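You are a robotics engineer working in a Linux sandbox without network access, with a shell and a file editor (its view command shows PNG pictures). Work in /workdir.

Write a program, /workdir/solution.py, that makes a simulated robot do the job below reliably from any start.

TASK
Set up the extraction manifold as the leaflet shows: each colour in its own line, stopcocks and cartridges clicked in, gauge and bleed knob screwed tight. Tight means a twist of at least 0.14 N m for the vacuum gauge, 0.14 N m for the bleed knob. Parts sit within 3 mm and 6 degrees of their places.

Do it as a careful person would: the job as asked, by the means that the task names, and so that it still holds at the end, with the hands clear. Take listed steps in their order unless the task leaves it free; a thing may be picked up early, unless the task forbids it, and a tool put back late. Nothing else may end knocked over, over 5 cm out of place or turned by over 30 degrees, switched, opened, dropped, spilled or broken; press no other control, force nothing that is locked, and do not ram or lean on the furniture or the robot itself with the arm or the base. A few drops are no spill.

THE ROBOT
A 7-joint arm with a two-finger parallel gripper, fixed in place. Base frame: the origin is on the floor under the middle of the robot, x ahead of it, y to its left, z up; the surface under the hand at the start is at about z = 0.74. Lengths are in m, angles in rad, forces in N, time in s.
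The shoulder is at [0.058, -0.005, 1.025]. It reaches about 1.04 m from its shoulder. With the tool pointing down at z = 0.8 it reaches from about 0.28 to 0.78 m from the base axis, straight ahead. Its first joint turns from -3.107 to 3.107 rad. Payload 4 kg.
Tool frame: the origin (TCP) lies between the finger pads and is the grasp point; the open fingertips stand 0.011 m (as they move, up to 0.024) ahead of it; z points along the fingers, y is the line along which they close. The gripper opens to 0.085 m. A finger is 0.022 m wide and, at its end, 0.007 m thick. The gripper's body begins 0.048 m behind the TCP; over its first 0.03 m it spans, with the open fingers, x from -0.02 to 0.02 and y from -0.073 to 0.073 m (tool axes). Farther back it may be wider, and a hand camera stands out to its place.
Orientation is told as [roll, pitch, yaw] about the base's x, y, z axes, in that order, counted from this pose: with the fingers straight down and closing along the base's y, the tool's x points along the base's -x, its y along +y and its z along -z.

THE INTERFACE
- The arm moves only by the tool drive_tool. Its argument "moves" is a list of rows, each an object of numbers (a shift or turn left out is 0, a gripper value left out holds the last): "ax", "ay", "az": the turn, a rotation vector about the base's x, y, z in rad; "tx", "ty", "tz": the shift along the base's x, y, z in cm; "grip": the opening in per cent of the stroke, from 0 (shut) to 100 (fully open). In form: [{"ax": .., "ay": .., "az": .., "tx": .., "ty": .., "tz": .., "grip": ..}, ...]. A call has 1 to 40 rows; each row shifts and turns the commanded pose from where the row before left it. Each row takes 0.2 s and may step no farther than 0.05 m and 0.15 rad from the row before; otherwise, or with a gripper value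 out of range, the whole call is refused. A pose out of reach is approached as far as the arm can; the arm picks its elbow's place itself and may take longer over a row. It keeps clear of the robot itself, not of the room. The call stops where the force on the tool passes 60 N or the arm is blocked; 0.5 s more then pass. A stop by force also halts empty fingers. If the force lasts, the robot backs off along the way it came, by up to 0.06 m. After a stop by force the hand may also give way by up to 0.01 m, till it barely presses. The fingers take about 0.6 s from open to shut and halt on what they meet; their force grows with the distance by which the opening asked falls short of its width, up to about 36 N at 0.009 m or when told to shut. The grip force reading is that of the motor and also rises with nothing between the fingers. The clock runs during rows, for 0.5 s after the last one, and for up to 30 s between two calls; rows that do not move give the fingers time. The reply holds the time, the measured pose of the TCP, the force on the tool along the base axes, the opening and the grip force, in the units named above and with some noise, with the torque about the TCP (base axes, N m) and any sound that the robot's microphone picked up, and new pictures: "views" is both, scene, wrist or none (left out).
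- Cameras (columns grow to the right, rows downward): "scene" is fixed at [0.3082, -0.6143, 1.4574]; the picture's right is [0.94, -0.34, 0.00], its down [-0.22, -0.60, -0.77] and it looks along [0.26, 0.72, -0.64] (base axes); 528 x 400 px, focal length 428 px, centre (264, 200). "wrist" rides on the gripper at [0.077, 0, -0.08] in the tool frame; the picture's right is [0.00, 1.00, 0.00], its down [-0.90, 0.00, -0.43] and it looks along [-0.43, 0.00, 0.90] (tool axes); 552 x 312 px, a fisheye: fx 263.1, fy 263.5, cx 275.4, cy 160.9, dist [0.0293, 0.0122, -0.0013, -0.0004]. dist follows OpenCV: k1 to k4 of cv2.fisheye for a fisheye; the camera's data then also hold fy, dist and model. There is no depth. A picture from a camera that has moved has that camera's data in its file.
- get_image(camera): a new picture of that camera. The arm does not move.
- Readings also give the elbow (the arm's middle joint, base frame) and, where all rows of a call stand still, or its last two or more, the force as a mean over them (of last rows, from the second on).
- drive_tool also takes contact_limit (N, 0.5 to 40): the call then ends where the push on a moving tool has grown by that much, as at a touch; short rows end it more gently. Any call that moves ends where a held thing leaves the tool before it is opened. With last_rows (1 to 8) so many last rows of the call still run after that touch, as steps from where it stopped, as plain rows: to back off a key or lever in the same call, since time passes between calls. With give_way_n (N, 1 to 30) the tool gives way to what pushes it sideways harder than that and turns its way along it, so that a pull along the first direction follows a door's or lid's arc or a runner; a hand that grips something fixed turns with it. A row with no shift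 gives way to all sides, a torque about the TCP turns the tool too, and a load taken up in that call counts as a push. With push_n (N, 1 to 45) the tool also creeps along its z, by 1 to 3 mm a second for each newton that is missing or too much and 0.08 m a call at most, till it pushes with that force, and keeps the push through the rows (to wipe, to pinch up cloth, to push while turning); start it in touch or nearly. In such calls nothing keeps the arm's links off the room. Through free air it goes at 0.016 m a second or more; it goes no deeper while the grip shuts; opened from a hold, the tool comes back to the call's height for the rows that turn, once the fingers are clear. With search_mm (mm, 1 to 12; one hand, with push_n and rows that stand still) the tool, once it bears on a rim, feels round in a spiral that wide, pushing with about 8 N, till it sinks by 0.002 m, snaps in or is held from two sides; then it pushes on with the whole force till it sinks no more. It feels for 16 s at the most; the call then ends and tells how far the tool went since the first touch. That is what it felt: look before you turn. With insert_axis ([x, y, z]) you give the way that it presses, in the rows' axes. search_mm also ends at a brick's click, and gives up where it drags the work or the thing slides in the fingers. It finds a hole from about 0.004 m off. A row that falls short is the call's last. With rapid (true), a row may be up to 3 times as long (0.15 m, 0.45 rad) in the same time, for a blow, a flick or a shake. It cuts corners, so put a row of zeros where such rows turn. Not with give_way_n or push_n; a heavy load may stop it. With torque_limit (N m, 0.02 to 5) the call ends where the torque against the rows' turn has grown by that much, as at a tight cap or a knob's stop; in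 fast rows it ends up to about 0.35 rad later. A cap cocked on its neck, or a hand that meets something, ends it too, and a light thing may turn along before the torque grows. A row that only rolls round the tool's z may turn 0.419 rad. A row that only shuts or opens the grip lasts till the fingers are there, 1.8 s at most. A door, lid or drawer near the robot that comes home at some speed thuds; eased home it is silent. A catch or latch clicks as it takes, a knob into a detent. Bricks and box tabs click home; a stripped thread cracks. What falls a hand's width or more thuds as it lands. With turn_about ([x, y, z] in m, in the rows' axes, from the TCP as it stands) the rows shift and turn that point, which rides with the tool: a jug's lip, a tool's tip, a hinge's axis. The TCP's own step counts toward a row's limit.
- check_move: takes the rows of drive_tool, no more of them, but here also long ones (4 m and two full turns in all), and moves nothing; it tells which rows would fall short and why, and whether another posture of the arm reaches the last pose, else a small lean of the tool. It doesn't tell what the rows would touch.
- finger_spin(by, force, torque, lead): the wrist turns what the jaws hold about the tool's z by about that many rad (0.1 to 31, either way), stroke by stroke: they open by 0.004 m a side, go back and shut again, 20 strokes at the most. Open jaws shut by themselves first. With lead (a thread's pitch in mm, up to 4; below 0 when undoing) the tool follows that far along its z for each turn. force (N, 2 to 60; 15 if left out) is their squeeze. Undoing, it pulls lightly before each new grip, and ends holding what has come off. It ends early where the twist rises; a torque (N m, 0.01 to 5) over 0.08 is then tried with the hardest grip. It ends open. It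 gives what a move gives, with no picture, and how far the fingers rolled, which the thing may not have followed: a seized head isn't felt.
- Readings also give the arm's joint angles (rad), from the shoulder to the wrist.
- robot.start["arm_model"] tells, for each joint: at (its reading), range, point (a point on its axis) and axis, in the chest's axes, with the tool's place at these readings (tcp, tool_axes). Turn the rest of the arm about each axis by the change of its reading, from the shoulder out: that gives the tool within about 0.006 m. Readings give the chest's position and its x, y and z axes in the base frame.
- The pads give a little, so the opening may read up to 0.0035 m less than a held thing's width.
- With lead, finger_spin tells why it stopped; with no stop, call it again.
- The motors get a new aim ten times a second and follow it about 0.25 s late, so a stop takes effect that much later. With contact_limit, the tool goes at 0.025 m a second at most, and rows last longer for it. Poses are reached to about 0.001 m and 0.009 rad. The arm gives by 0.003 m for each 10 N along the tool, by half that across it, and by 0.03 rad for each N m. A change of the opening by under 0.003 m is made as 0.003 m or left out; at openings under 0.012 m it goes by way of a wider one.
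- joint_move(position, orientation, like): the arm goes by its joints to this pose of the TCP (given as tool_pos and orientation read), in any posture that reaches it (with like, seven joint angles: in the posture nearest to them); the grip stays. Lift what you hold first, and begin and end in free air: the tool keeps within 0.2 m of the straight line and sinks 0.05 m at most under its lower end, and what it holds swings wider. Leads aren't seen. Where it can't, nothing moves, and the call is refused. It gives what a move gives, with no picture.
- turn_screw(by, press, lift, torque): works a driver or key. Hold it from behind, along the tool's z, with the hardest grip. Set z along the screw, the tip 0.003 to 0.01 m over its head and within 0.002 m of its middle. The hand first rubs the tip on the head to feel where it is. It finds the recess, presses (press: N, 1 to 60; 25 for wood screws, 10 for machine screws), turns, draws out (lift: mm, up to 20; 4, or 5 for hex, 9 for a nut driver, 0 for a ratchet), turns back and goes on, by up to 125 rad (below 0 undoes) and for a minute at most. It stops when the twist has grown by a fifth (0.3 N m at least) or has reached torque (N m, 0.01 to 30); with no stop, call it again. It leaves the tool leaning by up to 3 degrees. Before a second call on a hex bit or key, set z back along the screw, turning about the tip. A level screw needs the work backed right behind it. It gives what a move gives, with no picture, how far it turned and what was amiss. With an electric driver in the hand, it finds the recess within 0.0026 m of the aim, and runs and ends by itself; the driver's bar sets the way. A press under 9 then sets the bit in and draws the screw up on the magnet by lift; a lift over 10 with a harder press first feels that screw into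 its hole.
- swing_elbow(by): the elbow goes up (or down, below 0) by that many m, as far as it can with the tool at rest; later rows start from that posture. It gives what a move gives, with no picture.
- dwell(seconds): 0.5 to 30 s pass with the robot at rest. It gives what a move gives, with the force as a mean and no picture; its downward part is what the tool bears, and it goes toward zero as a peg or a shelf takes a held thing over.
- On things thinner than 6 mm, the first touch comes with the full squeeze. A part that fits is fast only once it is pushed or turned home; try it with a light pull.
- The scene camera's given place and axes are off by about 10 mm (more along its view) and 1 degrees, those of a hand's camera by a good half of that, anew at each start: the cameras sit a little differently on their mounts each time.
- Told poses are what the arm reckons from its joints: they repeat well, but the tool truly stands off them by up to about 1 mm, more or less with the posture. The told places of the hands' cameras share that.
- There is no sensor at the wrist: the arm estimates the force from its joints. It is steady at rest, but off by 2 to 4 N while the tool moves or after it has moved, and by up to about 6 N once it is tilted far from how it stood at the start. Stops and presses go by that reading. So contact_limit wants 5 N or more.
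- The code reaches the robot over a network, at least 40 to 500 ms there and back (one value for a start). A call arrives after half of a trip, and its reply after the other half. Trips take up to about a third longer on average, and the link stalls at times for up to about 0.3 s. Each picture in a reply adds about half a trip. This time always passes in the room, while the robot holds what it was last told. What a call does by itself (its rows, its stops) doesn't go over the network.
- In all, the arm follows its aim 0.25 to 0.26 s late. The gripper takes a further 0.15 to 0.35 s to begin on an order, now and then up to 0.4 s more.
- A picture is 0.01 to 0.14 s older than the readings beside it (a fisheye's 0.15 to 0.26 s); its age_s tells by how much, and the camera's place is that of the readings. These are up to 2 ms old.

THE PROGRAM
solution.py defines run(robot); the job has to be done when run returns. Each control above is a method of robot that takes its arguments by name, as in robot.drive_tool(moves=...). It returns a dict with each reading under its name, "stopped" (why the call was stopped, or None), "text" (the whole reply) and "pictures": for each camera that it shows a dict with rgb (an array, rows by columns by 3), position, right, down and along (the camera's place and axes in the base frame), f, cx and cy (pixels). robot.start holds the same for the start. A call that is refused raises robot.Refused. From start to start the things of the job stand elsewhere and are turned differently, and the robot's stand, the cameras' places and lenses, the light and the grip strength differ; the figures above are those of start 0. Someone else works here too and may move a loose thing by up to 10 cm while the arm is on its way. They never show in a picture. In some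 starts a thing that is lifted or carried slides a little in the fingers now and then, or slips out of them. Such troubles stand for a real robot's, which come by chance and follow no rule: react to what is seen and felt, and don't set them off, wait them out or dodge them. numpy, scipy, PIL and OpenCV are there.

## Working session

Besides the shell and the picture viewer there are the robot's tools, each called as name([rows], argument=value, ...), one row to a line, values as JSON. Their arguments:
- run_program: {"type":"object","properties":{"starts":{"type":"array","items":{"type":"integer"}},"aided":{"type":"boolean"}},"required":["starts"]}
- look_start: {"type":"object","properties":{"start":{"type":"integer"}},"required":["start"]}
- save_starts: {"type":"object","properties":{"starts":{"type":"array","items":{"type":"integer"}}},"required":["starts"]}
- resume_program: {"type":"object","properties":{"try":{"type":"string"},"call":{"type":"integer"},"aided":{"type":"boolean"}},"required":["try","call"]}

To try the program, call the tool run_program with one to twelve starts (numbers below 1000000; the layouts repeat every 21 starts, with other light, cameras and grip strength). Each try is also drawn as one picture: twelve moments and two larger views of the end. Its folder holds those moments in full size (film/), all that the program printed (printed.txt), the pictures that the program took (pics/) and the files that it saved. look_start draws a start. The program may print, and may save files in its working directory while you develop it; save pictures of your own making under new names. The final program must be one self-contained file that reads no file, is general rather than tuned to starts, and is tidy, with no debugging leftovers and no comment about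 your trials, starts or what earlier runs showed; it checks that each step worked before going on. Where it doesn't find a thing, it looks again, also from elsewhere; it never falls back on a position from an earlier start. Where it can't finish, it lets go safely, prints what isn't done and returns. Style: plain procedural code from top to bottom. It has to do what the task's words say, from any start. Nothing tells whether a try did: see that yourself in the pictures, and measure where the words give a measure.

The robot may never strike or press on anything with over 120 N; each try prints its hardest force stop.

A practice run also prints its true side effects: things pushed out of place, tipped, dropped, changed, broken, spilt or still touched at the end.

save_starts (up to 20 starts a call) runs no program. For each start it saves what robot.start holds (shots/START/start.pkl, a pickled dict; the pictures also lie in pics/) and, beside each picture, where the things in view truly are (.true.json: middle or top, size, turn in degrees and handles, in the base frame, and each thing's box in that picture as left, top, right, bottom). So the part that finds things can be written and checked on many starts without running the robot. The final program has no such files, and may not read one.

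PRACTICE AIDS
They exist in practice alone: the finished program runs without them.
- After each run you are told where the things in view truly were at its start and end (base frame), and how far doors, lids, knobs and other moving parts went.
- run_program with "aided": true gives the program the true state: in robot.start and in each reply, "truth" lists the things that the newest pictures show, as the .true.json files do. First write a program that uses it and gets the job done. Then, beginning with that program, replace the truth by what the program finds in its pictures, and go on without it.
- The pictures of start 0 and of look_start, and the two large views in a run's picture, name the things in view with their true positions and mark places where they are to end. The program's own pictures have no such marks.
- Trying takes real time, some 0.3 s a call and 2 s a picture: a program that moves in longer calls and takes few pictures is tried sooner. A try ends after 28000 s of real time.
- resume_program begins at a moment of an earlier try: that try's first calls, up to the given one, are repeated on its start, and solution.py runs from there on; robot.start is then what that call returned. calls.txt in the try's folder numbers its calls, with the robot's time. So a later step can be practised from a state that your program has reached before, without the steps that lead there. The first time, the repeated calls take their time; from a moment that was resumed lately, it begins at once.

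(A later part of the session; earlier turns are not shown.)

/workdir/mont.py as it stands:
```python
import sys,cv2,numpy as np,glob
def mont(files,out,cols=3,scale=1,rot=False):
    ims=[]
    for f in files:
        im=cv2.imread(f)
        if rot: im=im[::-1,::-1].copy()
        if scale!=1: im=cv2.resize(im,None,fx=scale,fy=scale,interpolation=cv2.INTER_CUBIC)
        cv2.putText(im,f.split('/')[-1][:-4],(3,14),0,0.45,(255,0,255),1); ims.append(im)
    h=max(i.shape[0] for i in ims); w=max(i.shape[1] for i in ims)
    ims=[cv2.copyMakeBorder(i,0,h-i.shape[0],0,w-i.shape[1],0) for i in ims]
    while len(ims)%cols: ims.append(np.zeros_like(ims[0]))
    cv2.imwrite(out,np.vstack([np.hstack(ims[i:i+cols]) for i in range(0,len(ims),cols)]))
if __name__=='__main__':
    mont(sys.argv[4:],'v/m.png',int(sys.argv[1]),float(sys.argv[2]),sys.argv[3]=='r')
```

```bash
cd /workdir && cat src/f_job.py
```

```text
# ---------------------------------------------------------------- taking hold

TURNS = np.arange(24) * np.pi / 12
FLATS = (np.arange(8) + 0.5) * np.pi / 4    # of a stopcock's hub
BODY, HANDLE = [0, 1, 2], [3, 4]            # a stopcock's pieces

# The tool's pose, the width between the pads, whether the part can be set upright from this grip,
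# how much worse it is than the best one, and the direction from which the hand comes to it.
Grip = collections.namedtuple("Grip", "tool width final drawback back", defaults=[UP])


def tilt_of(T):
    return np.arccos(np.clip(T[2, 2], -1, 1))


def to_be_righted(kind, T):
    """Whether a part has to be turned toward upright on the table before it can be set in."""
    return kind in ("tube", *STUDS) or not lies(T)


def grips(kind, T):
    """The ways to hold a part that is at T, the best first. From the final ones it can be set upright."""
    part, floor = PARTS[kind], floor_under(kind, T)

    def skimming(level, width, turn, lean, final, drawback):
        """The pads' lowest corners lie under this level of the part and clear its floor."""
        x, y, z = apply(T, [0, 0, level])
        corner = pose(x, y, max(z - 0.011, floor + 0.0012), heading_of(T) + turn, lean)
        return Grip(corner @ DOWN @ pose(np.copysign(0.011, lean), 0, -fingertip(width)), width, final, drawback)

    def pinches(turns, offsets, drawback):
        """On as much of the part as lies between the pads; the worse if it is askew or widest at their edges."""
        *place, height = middle_of(kind, T)
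        for lean, turn, share in itertools.product((0, 0.25, -0.25, 0.5, -0.5, 0.785, -0.785), turns, offsets):
            lift = 0.011 * np.sin(lean)
            tips = (pose(*place, max(height - 0.011, floor + 0.0012) + abs(lift), heading_of(T) + turn)
                    @ pose(share * (0.007 + 0.15 * HEIGHT[kind] * np.cos(turn) ** 2) - lift, pitch=lean) @ DOWN)
            x, y, z = apply(inverse(tips) @ T, outside_of((kind, 0), 0.003)[:, :3]).T
            between, inner = (y[np.minimum(0.011 - abs(x), -z) > inset] for inset in (-0.001, 0.003))
            if len(inner):
                width = np.ptp(between)
                unsteady = 150 * (width - np.ptp(inner)) + 2.5 * np.sin(2 * turn) ** 4 * lies(T) + 0.2 * abs(share)
                tool = tips @ pose(0, between.min() + width / 2, -fingertip(width))
                yield Grip(tool, width, False, drawback + unsteady, -tool[:3, 2])

    hub = 0.0335 if kind == "stopcock" else max(part.level + 0.003, 0.0195)
    if stands(T):
        for lean, yaw in itertools.product((0, 0.15, 0.3, 0.45, 0.6, 0.785), TURNS):
            tips = pose(*apply(T, [0, 0, part.level + 0.009 * lean * (kind == "lid")]), yaw, lean) @ DOWN
            yield Grip(tips @ pose(z=-fingertip(part.width)), part.width, True, 0)
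    elif not lies(T):
        yield from (skimming(hub, 0.026 if kind == "stopcock" else part.width, turn, 0.96, True, 0) for turn in TURNS)
        yield from pinches(TURNS[::2], [0], 1.5)
    elif kind in STUDS:
        yield skimming(hub, part.width, 0, min(max(tilt_of(T) / 2, tilt_of(T) - 0.6), 0.96), True, 0)
        yield from pinches((0, np.pi), (0, 0.5, -0.5), 1.5)
    else:
        yield skimming(hub, part.width, 0, 0.785, True, 0)
        yield skimming(hub - 0.0024, part.width, 0, 0.96, True, 0.1)
        yield skimming(hub + 0.014, part.width, 0, 0, False, 0)
        yield skimming(hub - 0.008, part.width, np.pi, 0, False, 0)
        yield from pinches((0, np.pi) if kind in ROWS else TURNS, (0, 0.5, -0.5, 1, -1), 0.5)


def seat_of(name):
    """Where a part comes to rest in its place, before it is pushed or screwed home."""
    part = PARTS[name[0]]
    x, y = STUDS.get(name[0], (LINES[name[1]] if len(name) > 1 else 0, 0))
    return state["things"][part.host,] @ pose(x, y, part.height)


def placing(name, hold):
    """The merit and the tool's pose of the best way to set a part in from this hold."""
    part, shape = PARTS[name[0]], obstacles(name)
    if name[0] in STUDS and hold[2, 2] > -0.998:
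        return -np.inf, None
    goals = [seat_of(name) @ pose(yaw=turn) @ inverse(hold) for turn in (TURNS if name[0] in HEIGHT else [0])]
    return best_of([(ease(T, part.depth + 0.03), T) for T in goals], lambda T: crowding(T, part.width + 0.01, shape))


def tightness(way, shape):
    """How much a grip suffers from what stands around; steeply so in the last millimetres."""
    tight = crowding(way.tool, way.width + 0.011, shape, way.back)
    return tight + 8 * max(tight - 0.55, 0)


def choose_grip(name):
    """The best grip, its number and whether the part has to be put aside after it; None if there is no room."""
    T, shape, onward = state["things"][name], obstacles(name), {}

    def loss(option):
        way, number, aside = option
        tight, hold = tightness(way, shape), inverse(way.tool) @ T
        if aside or tight == np.inf:
            return tight
        key = round(hold[0, 2], 1) if name[0] in HEIGHT else number
        if key not in onward:
            onward[key] = placing(name, hold)[0]
        return tight + 0.5 - onward[key]

    options = []
    for number, way in enumerate(grips(name[0], T)):
        merit = ease(way.tool, 0.06) - way.drawback - 2 * state["missed"][name, number]
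        detour = 2 if way.final and not stands(T) and to_be_righted(name[0], T) else 3
        options += [(merit - detour, (way, number, True))] + [(merit, (way, number, False))] * way.final
    return best_of(options, loss)[1]


def way_out():
    """The nearest pose of the tool, level with the present one, from which the held part can go straight up."""
    body, shape, start = laden_hand(), obstacles(state["held"]), state["tool"]
    least = min(clearance(body, raised(start, 0.005), shape) - 0.002, 0.003)
    for distance, turn in itertools.product(np.arange(0, 0.11, 0.02), TURNS[::2]):
        across = [pose(d * np.cos(turn), d * np.sin(turn)) @ start for d in np.linspace(0, distance, 5)]
        path = [raised(T, 0.005) for T in across] + [raised(across[-1], up) for up in np.arange(0.015, 0.1, 0.01)]
        if ease(across[-1]) > -np.inf and all(clearance(body, T, shape) > least for T in path):
            return across[-1]
    return start


def take(name):
    """Picks a part up. Gives whether it has to be put aside and taken again."""
    kind, things = name[0], state["things"]
    for attempt in range(4):
        locate(name)
        planned, choice = things[name], choose_grip(name)
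        if choice is None:
            raise Stuck("there is no room to take hold of it")
        way, number, aside = choice
        trace("grip", name, (number, aside))  #DBG
        jaws(max(way.width + 0.011, 0.045))
        travel(pose(*0.06 * way.back) @ way.tool)
        met = recheck(name, photograph(), middle_of(kind, planned))
        if share_of(met) > 0.2 - 0.04 * attempt and apart(planned, things[name]) < 0.005:
            break
    else:
        raise Stuck("it looks different from each side")
    way = way._replace(tool=pose(*middle_of(kind, things[name]) - middle_of(kind, planned)) @ way.tool)
    state["missed"][name, number] += 1
    move(pose(*0.04 * way.back) @ way.tool, gap=way.width + 0.011)
    move(pose(*0.025 * way.back) @ way.tool)
    arrived(move(way.tool, step=0.005, contact_limit=8), way.tool, 0.003)
    jaws(way.width - 0.005 if kind == "cup" or aside else 0)
    if PARTS[kind].width < state["gap"] < way.width - 0.004:
        jaws(PARTS[kind].width - 0.005)
    trace_grasp(name, way)  #DBG
    if not PARTS[kind].width - 0.003 < state["gap"] < way.width + 0.003:
        state["fallen"].add(name)
        raise Stuck("the fingers missed it")
    if aside:
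        state["missed"].clear()
    state["fallen"].discard(name)
    hold = inverse(state["tool"]) @ things[name]
    if way.final:
        hold = screw([0, 0, 0, *np.cross(hold[:3, 2], hold[:3, 2] * [1, 0, 1])]) @ hold
        hold[1, 3] = 0
    state["on"].pop(name, None)
    state.update(held=name, hold=hold, grasped=hold)
    free = way_out()
    righting = min(tilt_of(things[name]), np.pi / 2) if way.final and to_be_righted(kind, things[name]) else 0
    state.update(origin=free @ hold, rest=free @ pose(pitch=-righting) @ hold)
    if apart(free, state["tool"]) > 0.01:
        trace("   WAY OUT", free[:3, 3] - state["tool"][:3, 3])  #DBG
        move(raised(state["tool"], 0.005), raised(free, 0.005), step=0.005, contact_limit=8)
    move(*ascent(state["tool"], state["tool"][2, 3] + 0.05), step=0.02)
    return aside


def let_go():
    """Opens the fingers and draws them up."""
    state["held"] = None
    jaws(state["gap"] + 0.01)
    move(*ascent(state["tool"], state["tool"][2, 3] + 0.04), step=0.02)


def put_down(T):
    """Lowers the held part till it rests, about at T, and lets go."""
    goal = T @ inverse(state["hold"])
    carry(raised(goal, 0.05))
    move(raised(goal, -0.001), step=0.005, contact_limit=6)
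    let_go()


def unload():
    """Frees the hand after a mishap: a part that isn't in its seat goes back where it was taken from."""
    try:
        if state["held"] and state["held"] not in state["on"]:
            put_down(state["origin"])
    except Stuck as trouble:
        print(f"While putting a part back: {trouble}.")
    let_go()


def from_chamber(T):
    return distances(placed(shape_of("chamber"), state["things"]["chamber",]), T[None, :3, 3], 0.2)[0]


def spare_place(name, kept_free):
    """A place on the table for the held part, clear of the shapes to be kept free, where it is easy to take again."""
    shape, body, back = joined([obstacles(name)] + kept_free), outside_of(name), inverse(state["hold"])
    rest, lowest = state["rest"], apply(state["rest"], body[:, :3])[:, 2].min()
    rest = inverse(pose(*middle_of(name[0], rest)[:2], lowest - TABLE, heading_of(rest))) @ rest
    standing, options = picked(shape, shape[0][:, 2, 3] > TABLE), []
    for x, y in itertools.product(*(np.arange(a + 0.04, b - 0.04, 0.03) for a, b in state["area"].T)):
        tidy = (abs(state["litter"] - (x, y)).max(1) > 0.025 + HEIGHT.get(name[0], 0) / 2).all()
        for turn in TURNS[::2] if tidy and 0.35 < np.hypot(x, y) < 0.75 else ():
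            T = pose(x, y, 0, np.arctan2(y, x) + turn) @ rest
            to_edge = (apply(T, body[:, :3])[:, :2] - state["area"][0]).min() + 0.02
            room = min(clearance(body[::3], T, standing), to_edge)
            if room > 0.015:
                onward = 0 if stands(T) else max(ease(next(grips(name[0], T)).tool, 0.06), -3)
                merit = ease(T @ back) + onward + 30 * room + 3 * min(from_chamber(T), 0.12)
                options.append((merit - apart(T, state["origin"]), T))
    _, T = best_of(options, lambda T: crowding(T @ back, state["gap"] + 0.01, shape)
                   + (0 if stands(T) else crowding(next(grips(name[0], T)).tool, 0.045, shape)))
    if T is None:
        raise Stuck("there is no room to put it aside")
    return T


def put_aside(name, kept_free):
    take(name)
    put_down(spare_place(name, kept_free))


def movable_parts():
    """The parts that stand in nothing and that there is room to take."""
    return [name for name in state["things"] if name[0] in PARTS and name not in state["on"] and choose_grip(name)]


def nearest(names, points):
    """Of these things, the one that is nearest to the points, and its distance."""
    return min(((name, distances(placed(shape_of(*name), state["things"][name]), points, 0.2).min()) for name in names),
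               key=lambda entry: entry[1], default=(None, np.inf))


def make_room(name):
    """Puts aside the nearest loose part that hems a part in."""
    point = middle_of(name[0], state["things"][name])
    other, distance = nearest(movable_parts(), point[None])
    if distance < 0.1:
        trace("make room", other)  #DBG
        put_aside(other, [solids([cylinder(0.1, TABLE, TABLE + 0.1, PLAIN, *point[:2])])])


# ---------------------------------------------------------------- setting in

def regard_hold(picture):
    """Corrects how the held part sits in the fingers, in which it may have slid or tipped. Gives whether it shows.

    One picture hardly tells its distance, so it is taken to have moved sideways only where it is seen
    from above and that fits much better.
    """
    name, tool = state["held"], state["tool"]
    frame, grasped = pose(*apply(tool, [0, 0, 0.015]), yaw_of(tool)), tool @ state["grasped"]

    def best_fit(asides, spreads):
        found = []
        for aside, drop in itertools.product(asides, (0, 0.006, -0.006, 0.012)):
            start = frame @ pose(aside, 0, -drop) @ inverse(frame) @ grasped
            T, met = fit(shape_of(*name), start, [picture], spreads, frame, others(name))
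            found.append((share_of(met) - 10 * abs(drop), T))
        return max(found, key=lambda entry: entry[0])

    slender = name[0] in HEIGHT and name[0] != "stopcock"
    tip, spin = 0.003 if slender and stands(state["origin"]) else 0.03, 0 if slender else 0.15
    spreads = (0.0001, 0, 0.003, 0, 0, 0) if name[0] in STUDS else (0.0003, 0.0006, 0.003, tip, tip, spin)
    share, T = best_fit([0], spreads)
    freer, slid = best_fit((0, 0.006, -0.006, 0.011, -0.011), (0.003, 0.0006, 0.003, tip, 0.05, spin))
    moved = abs((inverse(frame) @ slid @ inverse(grasped) @ frame)[0, 3])
    sideways = tool[2, 2] < -0.85 and moved > 0.004 and freer > max(share + 0.12, 0.4)
    if sideways:
        trace("   SIDEWAYS", share, freer)  #DBG
        share, T, state["grasped"] = freer, slid, inverse(tool) @ slid
    trace_fit("hold", name, T, share, [picture], grasped)  #DBG
    if share > SEEN:
        state["things"][name], state["hold"] = T, inverse(tool) @ T
    if sideways and name[0] in STUDS or share <= SEEN and name[0] not in HEIGHT:
        raise Stuck("it has shifted in the fingers")
    return share > SEEN


def lined_up(name):
    """The tool's pose that brings the held part to its seat; a round part keeps its turn."""
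    seat = seat_of(name)
    if name[0] in HEIGHT:
        seat = seat @ pose(yaw=yaw_of(inverse(seat) @ state["things"][name]))
    return seat @ inverse(state["hold"])


def hover(name):
    """Brings the held part over its seat. Gives whether the thing that takes it seems to be there."""
    _, goal = placing(name, state["hold"])
    if goal is None:
        raise Stuck("there is no room to set it in")
    carry(raised(goal, PARTS[name[0]].depth + 0.03))
    picture = photograph()
    met = recheck((PARTS[name[0]].host,), picture, seat_of(name)[:3, 3])
    regard_hold(picture)
    return len(met) <= 50 or share_of(met) > SEEN


def set_in(name):
    """Lowers the held part into its seat, looking at both on the way.

    Where it meets the rim, it is tried a little nearer or farther, which the pictures tell least well.
    """
    part = PARTS[name[0]]
    if not hover(name):
        locate((part.host,))
        hover(name)
    nudges = [(along, 0) for along in (0, 1, -1, 2, -2, 3, -3)]
< truncated lines 315-363 >
...te["things"][name] = None, seat
    return True


def handle_contrast(picture, name, turns):
    """For each turn of a stopcock in its port: how much its lever's place stands out from what lies behind."""
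    shape, home, eye = shape_of(*name), seat_of(name), picture["pose"][:3, 3]
    error = as_shown(("lid",), picture, home[:3, 3])[0] @ inverse(state["things"]["lid",])
    point, ticks = middle_of("stopcock", error @ home), np.arange(-0.021, 0.021, 0.00035)
    grid = point + np.stack(np.meshgrid(ticks, ticks), -1) @ np.linalg.svd([point - eye])[2][1:]
    layers, pixels, grid = picture["layers"], project(picture, grid).astype(np.float32), grid.reshape(-1, 3)
    ink = cv2.remap(3 * layers[TINTED] - layers[DARK], pixels, None, cv2.INTER_LINEAR).ravel()
    scene = placed(joined([placed(picked(shape, BODY), home)] + others(name)), error)
    behind, depth = cast(in_front(scene, eye, grid), eye, grid)
    for piece in np.unique(behind):
        ink[behind == piece] -= np.median(ink[behind == piece]) + 0.2
    sights = (cast(placed(picked(shape, HANDLE), error @ home @ pose(yaw=turn)), eye, grid) for turn in turns)
    return np.array([ink[(piece == 1) & (reach < depth)].sum() for piece, reach in sights])


def handle_turn(name):
    """How far the handle of a stopcock in its port is turned from the front.

    It shows best from behind it on either side, against the white lid; so the looks are repeated
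    if it is found far from where it was expected.
    """
    things, point = state["things"], middle_of("stopcock", seat_of(name))
    for _ in range(3):
        expected = yaw_of(things[name])
        behind = expected - np.pi / 2 - np.arctan2(point[1], point[0])
        pictures, turn = [look_at(point, 0.15, behind + side, -0.1) for side in (1.1, -1.1)], 0
        recheck(("lid",), pictures[1], point)
        for turns in (np.arange(-np.pi, np.pi, 0.1), np.arange(-0.15, 0.151, 0.015)):
            turn += turns[sum(handle_contrast(picture, name, turn + turns) for picture in pictures).argmax()]
        things[name] = seat_of(name) @ pose(yaw=turn)
        trace_fit("handle", name, things[name], 1, pictures, seat_of(name))  #DBG
        if abs(wrap(yaw_of(things[name]) - expected)) < 0.35:
            break
    return wrap(turn)


def click_stopcock(name):
    """Turns a stopcock that stands loose in its port till its handle faces the front, and clicks it in.

    It is held by two of its hub's eight flats, as it would roll in any other grip.
    """
    part, shape = PARTS["stopcock"], obstacles(name)

    def above(yaw):
        return seat_of(name) @ pose(z=part.level, yaw=yaw) @ DOWN @ pose(z=-fingertip(part.width))

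    def sweep(yaw):
        return posture(above(yaw))[6] - posture(above(yaw + turn))[6]

    for attempt in range(6):
        turn = handle_turn(name)
        _, flat = best_of([(ease(above(yaw)) + ease(above(yaw + turn)) - 0.2 * abs(sweep(yaw)), yaw) for yaw in FLATS],
                          lambda yaw: crowding(above(yaw + turn), part.width + 0.011, shape))
        if flat is None:
            raise Stuck("there is no room to turn it")
        jaws(part.width + 0.011)
        travel(raised(above(flat + turn), 0.025))
        arrived(move(above(flat + turn), step=0.005, contact_limit=8), above(flat + turn), 0.003)
        jaws(0)
        state.update(held=name, hold=inverse(state["tool"]) @ state["things"][name])
        move(*[above(flat + turn + share * sweep(flat)) for share in (0.25, 0.5, 0.75) if abs(turn) > 0.5], above(flat))
        if abs(turn) < 0.06 + 0.02 * attempt and clicks():
            state["held"], state["things"][name] = None, raised(seat_of(name), -0.001)
            return
        let_go()
    raise Stuck("it doesn't click in")


def screw_tight(name):
    """Screws the held part down till the twist is well over what is asked.

    If it binds early or never gets tight, it is turned back to start anew, and put back if it comes off by that.
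    """
    part = PARTS[name[0]]
    state["held"], rolled, thread = None, 0, (part.height - 0.0805) / 0.00125 * 2 * np.pi
    for _ in range(16):
        reply = call("finger_spin", by=12, force=20, torque=0.2, lead=1.25)
        trace_reply("spin", reply)  #DBG
        rolled += abs(reply["fingers rolled"])
        tight = "rose to the torque" in (reply["stopped"] or "")
        if tight and rolled > 0.6 * thread:
            state["things"][name] = raised(seat_of(name), 0.0805 - part.height)
            return
        if tight or rolled > 2 * thread:
            reply = call("finger_spin", by=-min(rolled + 2, 15), force=20, torque=0.3, lead=-1.25)
            trace_reply("undo", reply)  #DBG
            rolled = max(rolled - abs(reply["fingers rolled"]), 0)
            if state["gap"] < part.width + 0.003:
                state["held"] = name
                state["on"].pop(name)
                break
    raise Stuck("its thread doesn't take")


def sits(name):
    """Whether a look shows a loose part in its place. What it shows is kept."""
    point = middle_of(name[0], seat_of(name))
    for yaw in (np.pi, 2.0, -2.0):
        picture = look_at(point, 0.17 if name[0] in HEIGHT else 0.23, yaw, 0.1)
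        recheck((PARTS[name[0]].host,), picture, point)
        home = seat_of(name)
        spreads = (0.001, 0.001, 0.001, 0.003, 0.003, 0.02)
        T, met = fit(shape_of(*name), home, [picture], spreads, pose(*point), others(name))
        trace_fit("sits", name, T, share_of(met), [picture], home)  #DBG
        if share_of(met) > SEEN and apart(T, home) < 0.003:
            state["things"][name] = raised(T, home[2, 3] - T[2, 3])
            return True
    return False


def install(name):
    """Brings a part to its place and makes it fast; starts over where that goes wrong.

    A click or the twist tells that a part is fast. The others get a look.
    """
    kind, reason = name[0], "there is no hold from which to set it in"
    for attempt in range(9):
        try:
            if attempt and choose_grip(name) is None:
                make_room(name)
            if kind not in HEIGHT:
                locate((PARTS[kind].host,))
            if take(name):
                put_down(spare_place(name, []))
                continue
            set_in(name)
            if kind == "stopcock":
                let_go()
                click_stopcock(name)
            if kind in STUDS:
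                screw_tight(name)
            let_go()
            if kind in ("stopcock", "cartridge", *STUDS) or sits(name):
                return
            state["fallen"].add(name)
            raise Stuck("it doesn't sit in its place")
        except Stuck as trouble:
            reason = trouble
            print(f"Trouble with the {called(name)}: {trouble}.")
            trace("TROUBLE", name, trouble)  #DBG
            unload()
            seated = name in state["on"]
            if seated and kind in STUDS or not seated and isinstance(trouble, Lost):
                break
            state["on"].pop(name, None)
    raise Stuck(f"{called(name)}: {reason}")


# ---------------------------------------------------------------- bringing the chamber within reach

def beyond_reach(T):
    """How far the studs or ports of a chamber at T lie beyond where the hand works upright."""
    studs, ports = (np.hypot(*apply(T, points).T[:2]).max() for points in
                    ([(x, y, 0) for x, y in STUDS.values()], [(x, 0, 0) for x in LINES]))
    return max(studs - 0.745, ports - 0.72)


def workable(T, ignored, margin):
    """Whether a chamber at T, once built up, would leave the hand room at its studs and at the parts near it."""
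    name, things = ("chamber",), state["things"]
    shape = grown(obstacles(name, *ignored), margin)
    if any(crowding(T @ pose(x, y, 0.115, yaw) @ DOWN, 0.06, shape) > 0.3
           for x, y in STUDS.values() for yaw in TURNS[::3]):
        return False

    def trouble(part, shape):
        ways = [(-way.drawback, way) for way in grips(part[0], things[part]) if ease(way.tool, 0.06) > -np.inf]
        return -best_of(ways, lambda way: max(tightness(way, shape) - 0.5, 0))[0]

    for part in [part for part in STEPS if part not in ignored]:
        top = {"stopcock": 0.16, "cartridge": 0.22, "cup": 0.255}.get(part[0], 0.12)
        added = [box(-.112, .112, -.048, .048, .101, .12, PLAIN), box(-.087, .087, -.015, .015, .11, top, PLAIN),
                 box(.14, .18, -.05, .052, .08, .11, PLAIN)]
        built = placed(joined([shape_of(*name), solids(added)]), T)
        if distances(built, things[part][None, :3, 3], 0.13)[0] < 0.12:
            shape = obstacles(name, part, *STEPS[:STEPS.index(part)], *ignored)
            if not margin: trace("   trouble", part, trouble(part, joined([shape, grown(built, margin)])), trouble(part, shape))  #DBG
            if trouble(part, joined([shape, grown(built, margin)])) > max(trouble(part, shape) + 0.4, 0.9):
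                return False
    return True


def footprint():
    """Points just over the table under all of the chamber, in its frame."""
    return outside_of(("chamber",))[::3] * [1, 1, 0, 0] + [0, 0, 0.01, 0]


def slide_path(ignored):
    """The shortest way over the table to a place where the chamber is easy to work on; None if there is none."""
    name = ("chamber",)
    start, shape, body, foot = state["things"][name], obstacles(name, *ignored), outside_of(name)[::3], footprint()
    standing = picked(shape, shape[0][:, 2, 3] > TABLE)
    least = min(clearance(body, start, standing) - 0.002, 0.008)
    farthest = max(np.hypot(*start[:2, 3]) + 0.005, 0.785)

    def place(cell):
        return pose(0.02 * cell[0], 0.02 * cell[1]) @ start @ pose(yaw=0.12 * cell[2])

    queue, seen = [(0, [(0, 0, 0)])], set()
    while queue:
        cost, cells = heapq.heappop(queue)
        if cells[-1] in seen or max(map(abs, cells[-1])) > 14:
            continue
        seen.add(cells[-1])
        T = place(cells[-1])
        graspable = np.hypot(*T[:2, 3]) < farthest and beyond_reach(T) < beyond_reach(start) + 0.03
        room = clearance(body, T, standing) if graspable else -1
        if room < least:
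            continue
        if beyond_reach(T) < -0.015 and clearance(foot, T, standing) > 0.015 and workable(T, ignored, 0.006):
            return [place(cell) for cell in cells]
        for step in itertools.product((-1, 0, 1), repeat=3):
            cell = tuple(a + b for a, b in zip(cells[-1], step))
            if cell not in seen:
                heapq.heappush(queue, (cost + np.linalg.norm(step) * (1 + 0.02 / max(room, 0.004)), cells + [cell]))
    return None


def make_way(path):
    """Puts aside the loose part that is most in the chamber's way."""
    swept = np.concatenate([apply(T, footprint()[:, :3]) for T in path[1:] or path])
    name, _ = nearest(movable_parts(), swept)
    trace("make way", name, len(path), path[-1][:2, 3], yaw_of(path[-1]))  #DBG
    put_aside(name, [placed(solids([box(-0.125, 0.19, -0.065, 0.08, 0, 0.11, PLAIN)]), T) for T in path])


def wall_grip(path):
    """The hold on one of the chamber's long walls that can follow the path farthest, and that much of the path."""
    shape, options = obstacles(("chamber",)), []
    for x, side, yaw, lean in itertools.product((0.02, -0.02, -0.05), (-1, 1), (0, np.pi), (0, 0.2, 0.4)):
        hold = pose(x, side * 0.0405, 0.082, yaw, lean) @ DOWN @ pose(z=-fingertip(0.008))
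        way = list(itertools.takewhile(
            lambda T: ease(T @ hold, 0.05) > -np.inf and crowding(T @ hold, 0.028, shape) < 1, path))
        if len(way) > 1:
            options.append((len(way) / 3 + min(ease(T @ hold, 0.05) for T in way) + 5 * x, hold, way))
    if not options:
        raise Stuck("there is no room to take hold of it")
    return max(options, key=lambda option: option[0])[1:]


def slide(hold, path):
    """Slides the empty chamber along the path, with the hand bearing some of its weight."""
    name = ("chamber",)
    trace("slide", len(path), path[0][:2, 3], yaw_of(path[0]), path[-1][:2, 3], yaw_of(path[-1]), hold[:3, 3])  #DBG
    jaws(0.028)
    travel(raised(path[0] @ hold, 0.045))
    if share_of(recheck(name, photograph(), path[0][:3, 3])) < 0.2:
        raise Stuck("it isn't where it was")
    arrived(move(path[0] @ hold, step=0.005, contact_limit=8), path[0] @ hold, 0.003)
    jaws(0)
    if 0.005 < state["gap"] < 0.012:
        move(*[raised(T @ hold, 0.005) for T in path], path[-1] @ hold, step=0.005, contact_limit=25)
        trace_reply("slid", DBG["reply"])  #DBG
        moved = state["tool"] @ inverse(hold)
        state["things"][name] = pose(*moved[:2, 3], TABLE, yaw_of(moved))
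    let_go()


def bring_chamber():
    """Slides the chamber to a better place if it stands too far out or shuts a part in.

    Parts near it that need a second hold are put aside now, while it can still make way for them.
    """
    name, things, reason = ("chamber",), state["things"], "it doesn't come within reach"
    for _ in range(12):
        try:
            locate(name)
            if beyond_reach(things[name]) < 0 and workable(things[name], [], 0):
                near = [part for part in movable_parts() if from_chamber(things[part]) < 0.1]
                awkward = [part for part in near if choose_grip(part)[2]]
                if not awkward:
                    return
                trace("make room early", awkward)  #DBG
                put_aside(awkward[0], [])
                continue
            path = slide_path([])
            if path is not None:
                slide(*wall_grip(path))
                continue
            path = slide_path(movable_parts())
            if path is None:
                break
            make_way(path)
        except Stuck as trouble:
            reason = trouble
            print(f"Trouble while placing the chamber: {trouble}.")
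            trace("TROUBLE", name, trouble)  #DBG
            unload()
    if beyond_reach(things[name]) > 0.03:
        raise Stuck(f"chamber: {reason}")


# ---------------------------------------------------------------- the job

def run(robot):
    state.update(robot=robot, things={}, on={}, fallen=set(), missed=collections.Counter(), held=None,
                 mount=np.eye(4), gain=None, room=[box(0.2, 1.2, -1, 1, 0.6, TABLE - 0.008, PLAIN)])
    note(robot.start)
    steps = list(STEPS)
    try:
        survey()
        trace_step([("chamber",)])  #DBG
        bring_chamber()
        while steps:
            trace_step(steps)  #DBG
            install(steps[0])
            steps.pop(0)
        steps = [("cup", line) for line in range(4) if not sits(("cup", line))]
        while steps:
            state["on"].pop(steps[0])
            install(steps[0])
            steps.pop(0)
        print("The manifold is set up.")
    except (Stuck, robot.Refused) as trouble:
        print(f"Stopped at: {trouble}. Not done: {', '.join(map(called, steps))}.")
        unload()
    move(*ascent(state["tool"], max(state["tool"][2, 3] + 0.03, 1.15)))
```

```bash
cd /workdir && P=runs/070_start6005/pics && python3 mont.py 3 1 r $P/822_wrist.png $P/830_wrist.png $P/832_wrist.png $P/837_wrist.png $P/842_wrist.png $P/848_wrist.png $P/850_wrist.png $P/852_wrist.png $P/856_wrist.png $P/858_wrist.png $P/861_wrist.png $P/870_wrist.png && cp v/m.png v/c6005.png; ls runs/070_start6002/pics | grep png | head -50 | tr '\n' ' '
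```

```text
000_scene.png 000_wrist.png 003_wrist.png 006_wrist.png 008_wrist.png 011_wrist.png 013_wrist.png 016_wrist.png 032_wrist.png 035_wrist.png 037_wrist.png 040_wrist.png 042_wrist.png 045_wrist.png 047_wrist.png 050_wrist.png 053_wrist.png 057_wrist.png 060_wrist.png 065_wrist.png 070_wrist.png 073_wrist.png 079_wrist.png 082_wrist.png 085_wrist.png 087_wrist.png 090_wrist.png 093_wrist.png 099_wrist.png 108_wrist.png 111_wrist.png 113_wrist.png 116_wrist.png 118_wrist.png 120_wrist.png 124_wrist.png 134_wrist.png 136_wrist.png 138_wrist.png 141_wrist.png 143_wrist.png 145_wrist.png 147_wrist.png 150_wrist.png 152_wrist.png 155_wrist.png 164_wrist.png 166_wrist.png 176_wrist.png 180_wrist.png 
```

View /workdir/v/c6005.png

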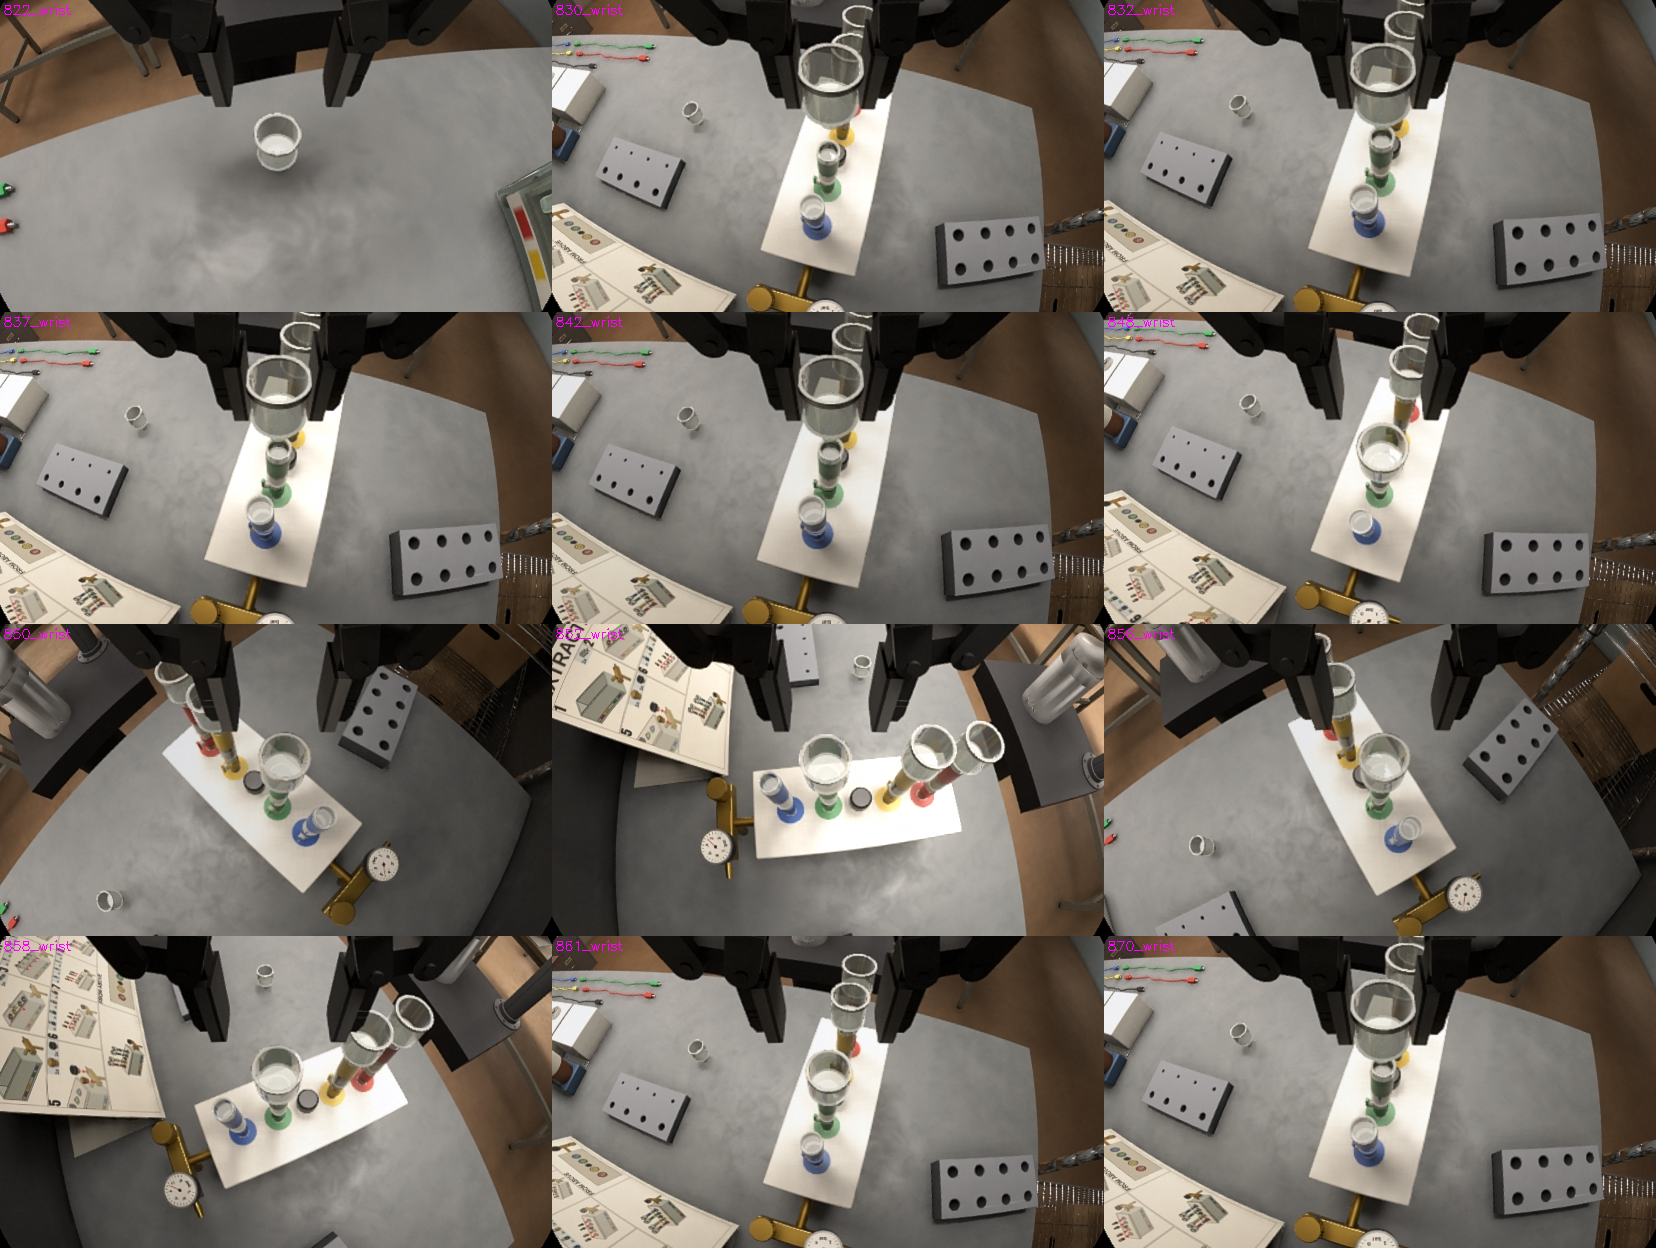

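```bash
cd /workdir && P=runs/070_start6002/pics && python3 mont.py 3 1 r $P/050_wrist.png $P/053_wrist.png $P/057_wrist.png $P/060_wrist.png $P/065_wrist.png $P/070_wrist.png $P/073_wrist.png $P/079_wrist.png $P/082_wrist.png $P/085_wrist.png $P/087_wrist.png $P/090_wrist.png $P/093_wrist.png $P/099_wrist.png $P/108_wrist.png && cp v/m.png v/c6002.png
```

```text
(no output)
```

View /workdir/v/c6002.png

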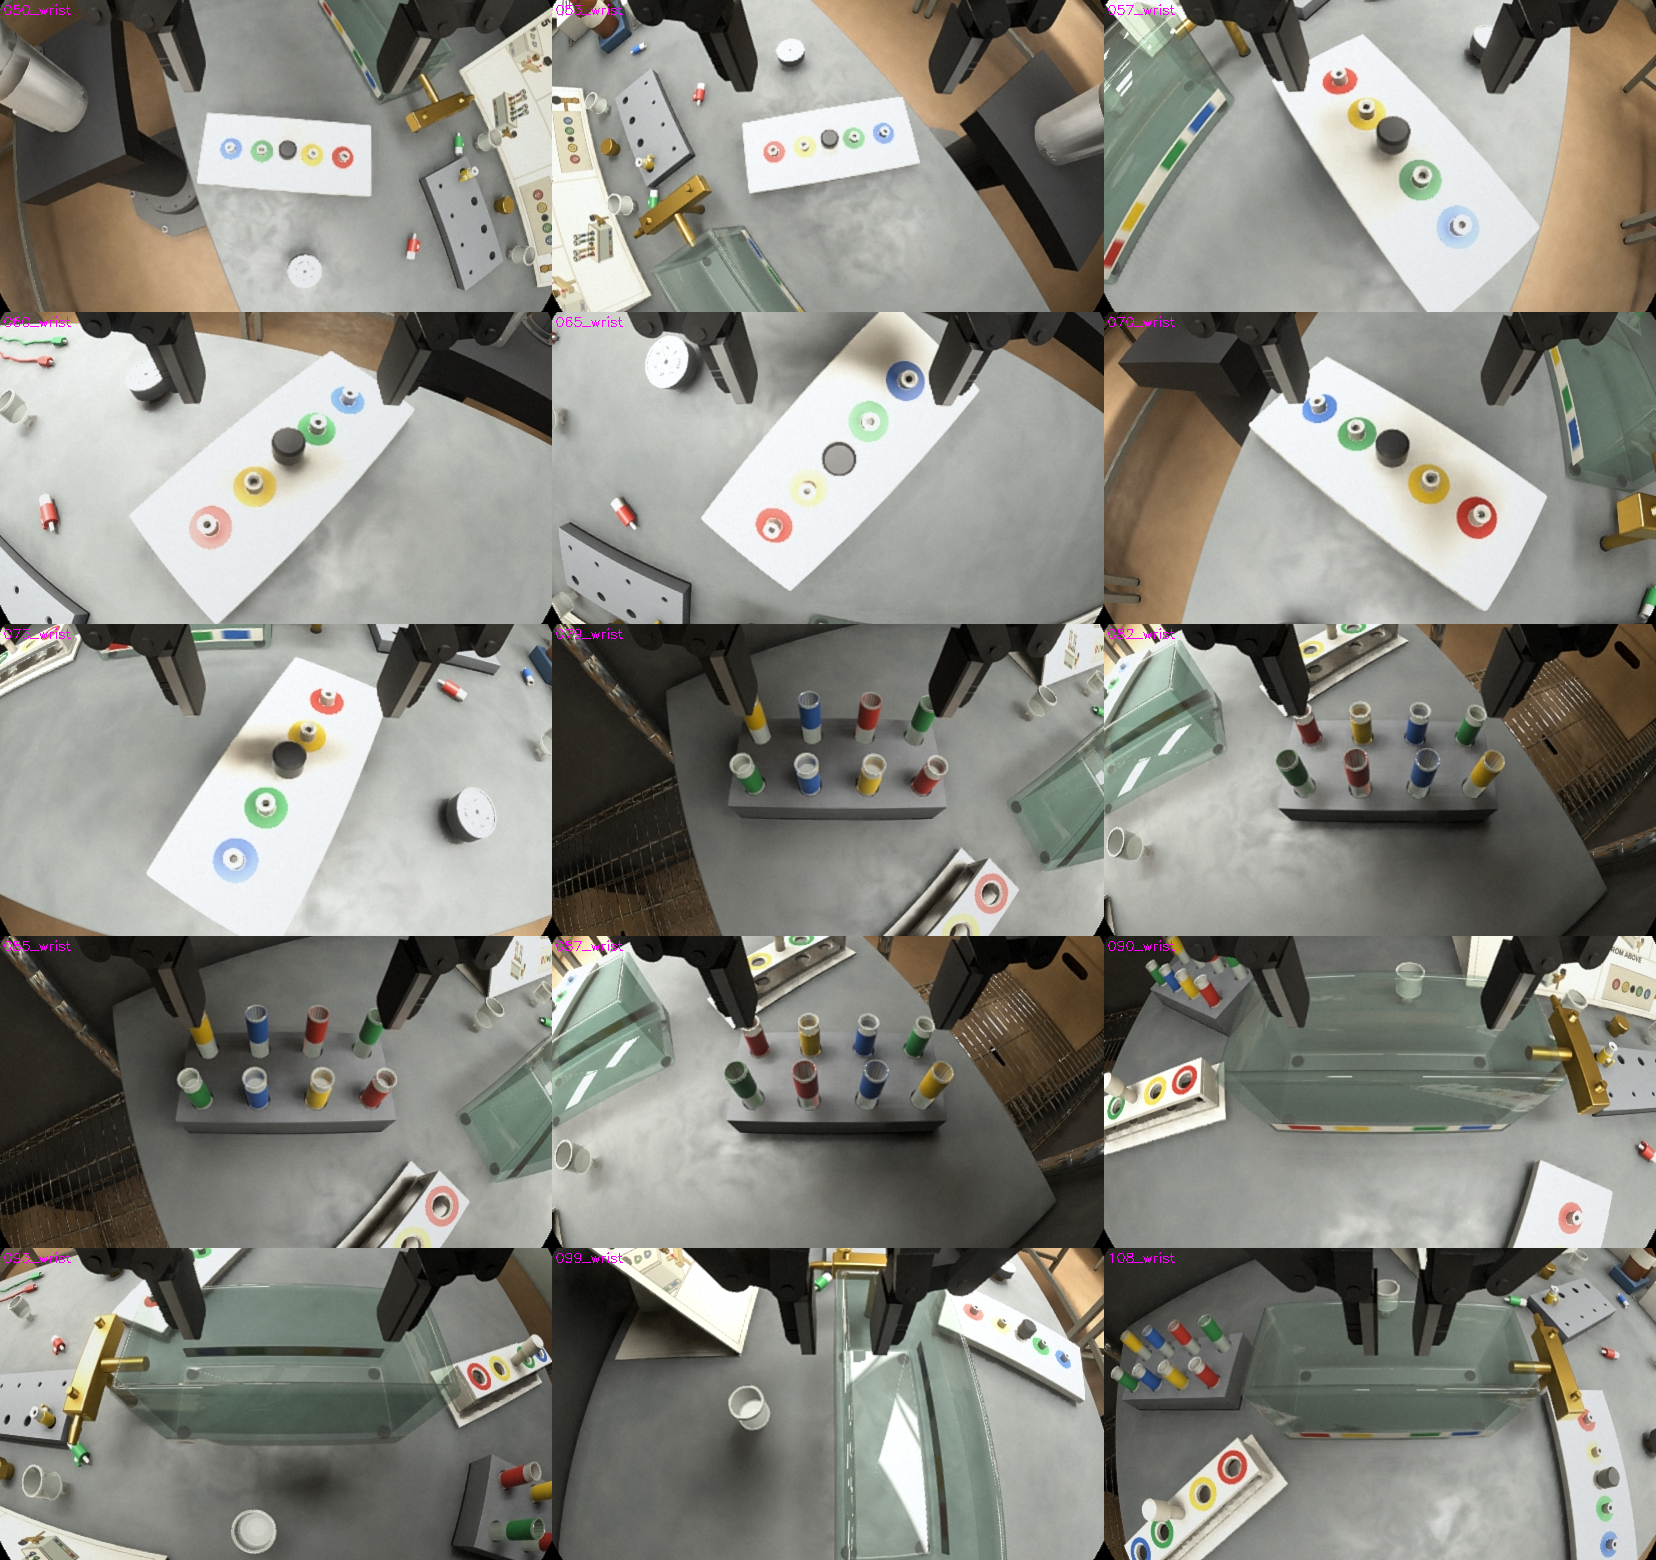

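```bash
cd /workdir && P=runs/070_start6002/pics && python3 mont.py 3 1 r $P/116_wrist.png $P/118_wrist.png $P/120_wrist.png $P/124_wrist.png $P/134_wrist.png $P/136_wrist.png $P/138_wrist.png $P/141_wrist.png $P/143_wrist.png $P/145_wrist.png $P/147_wrist.png $P/150_wrist.png $P/152_wrist.png $P/155_wrist.png $P/164_wrist.png && cp v/m.png v/c6002.png
```

```text
(no output)
```

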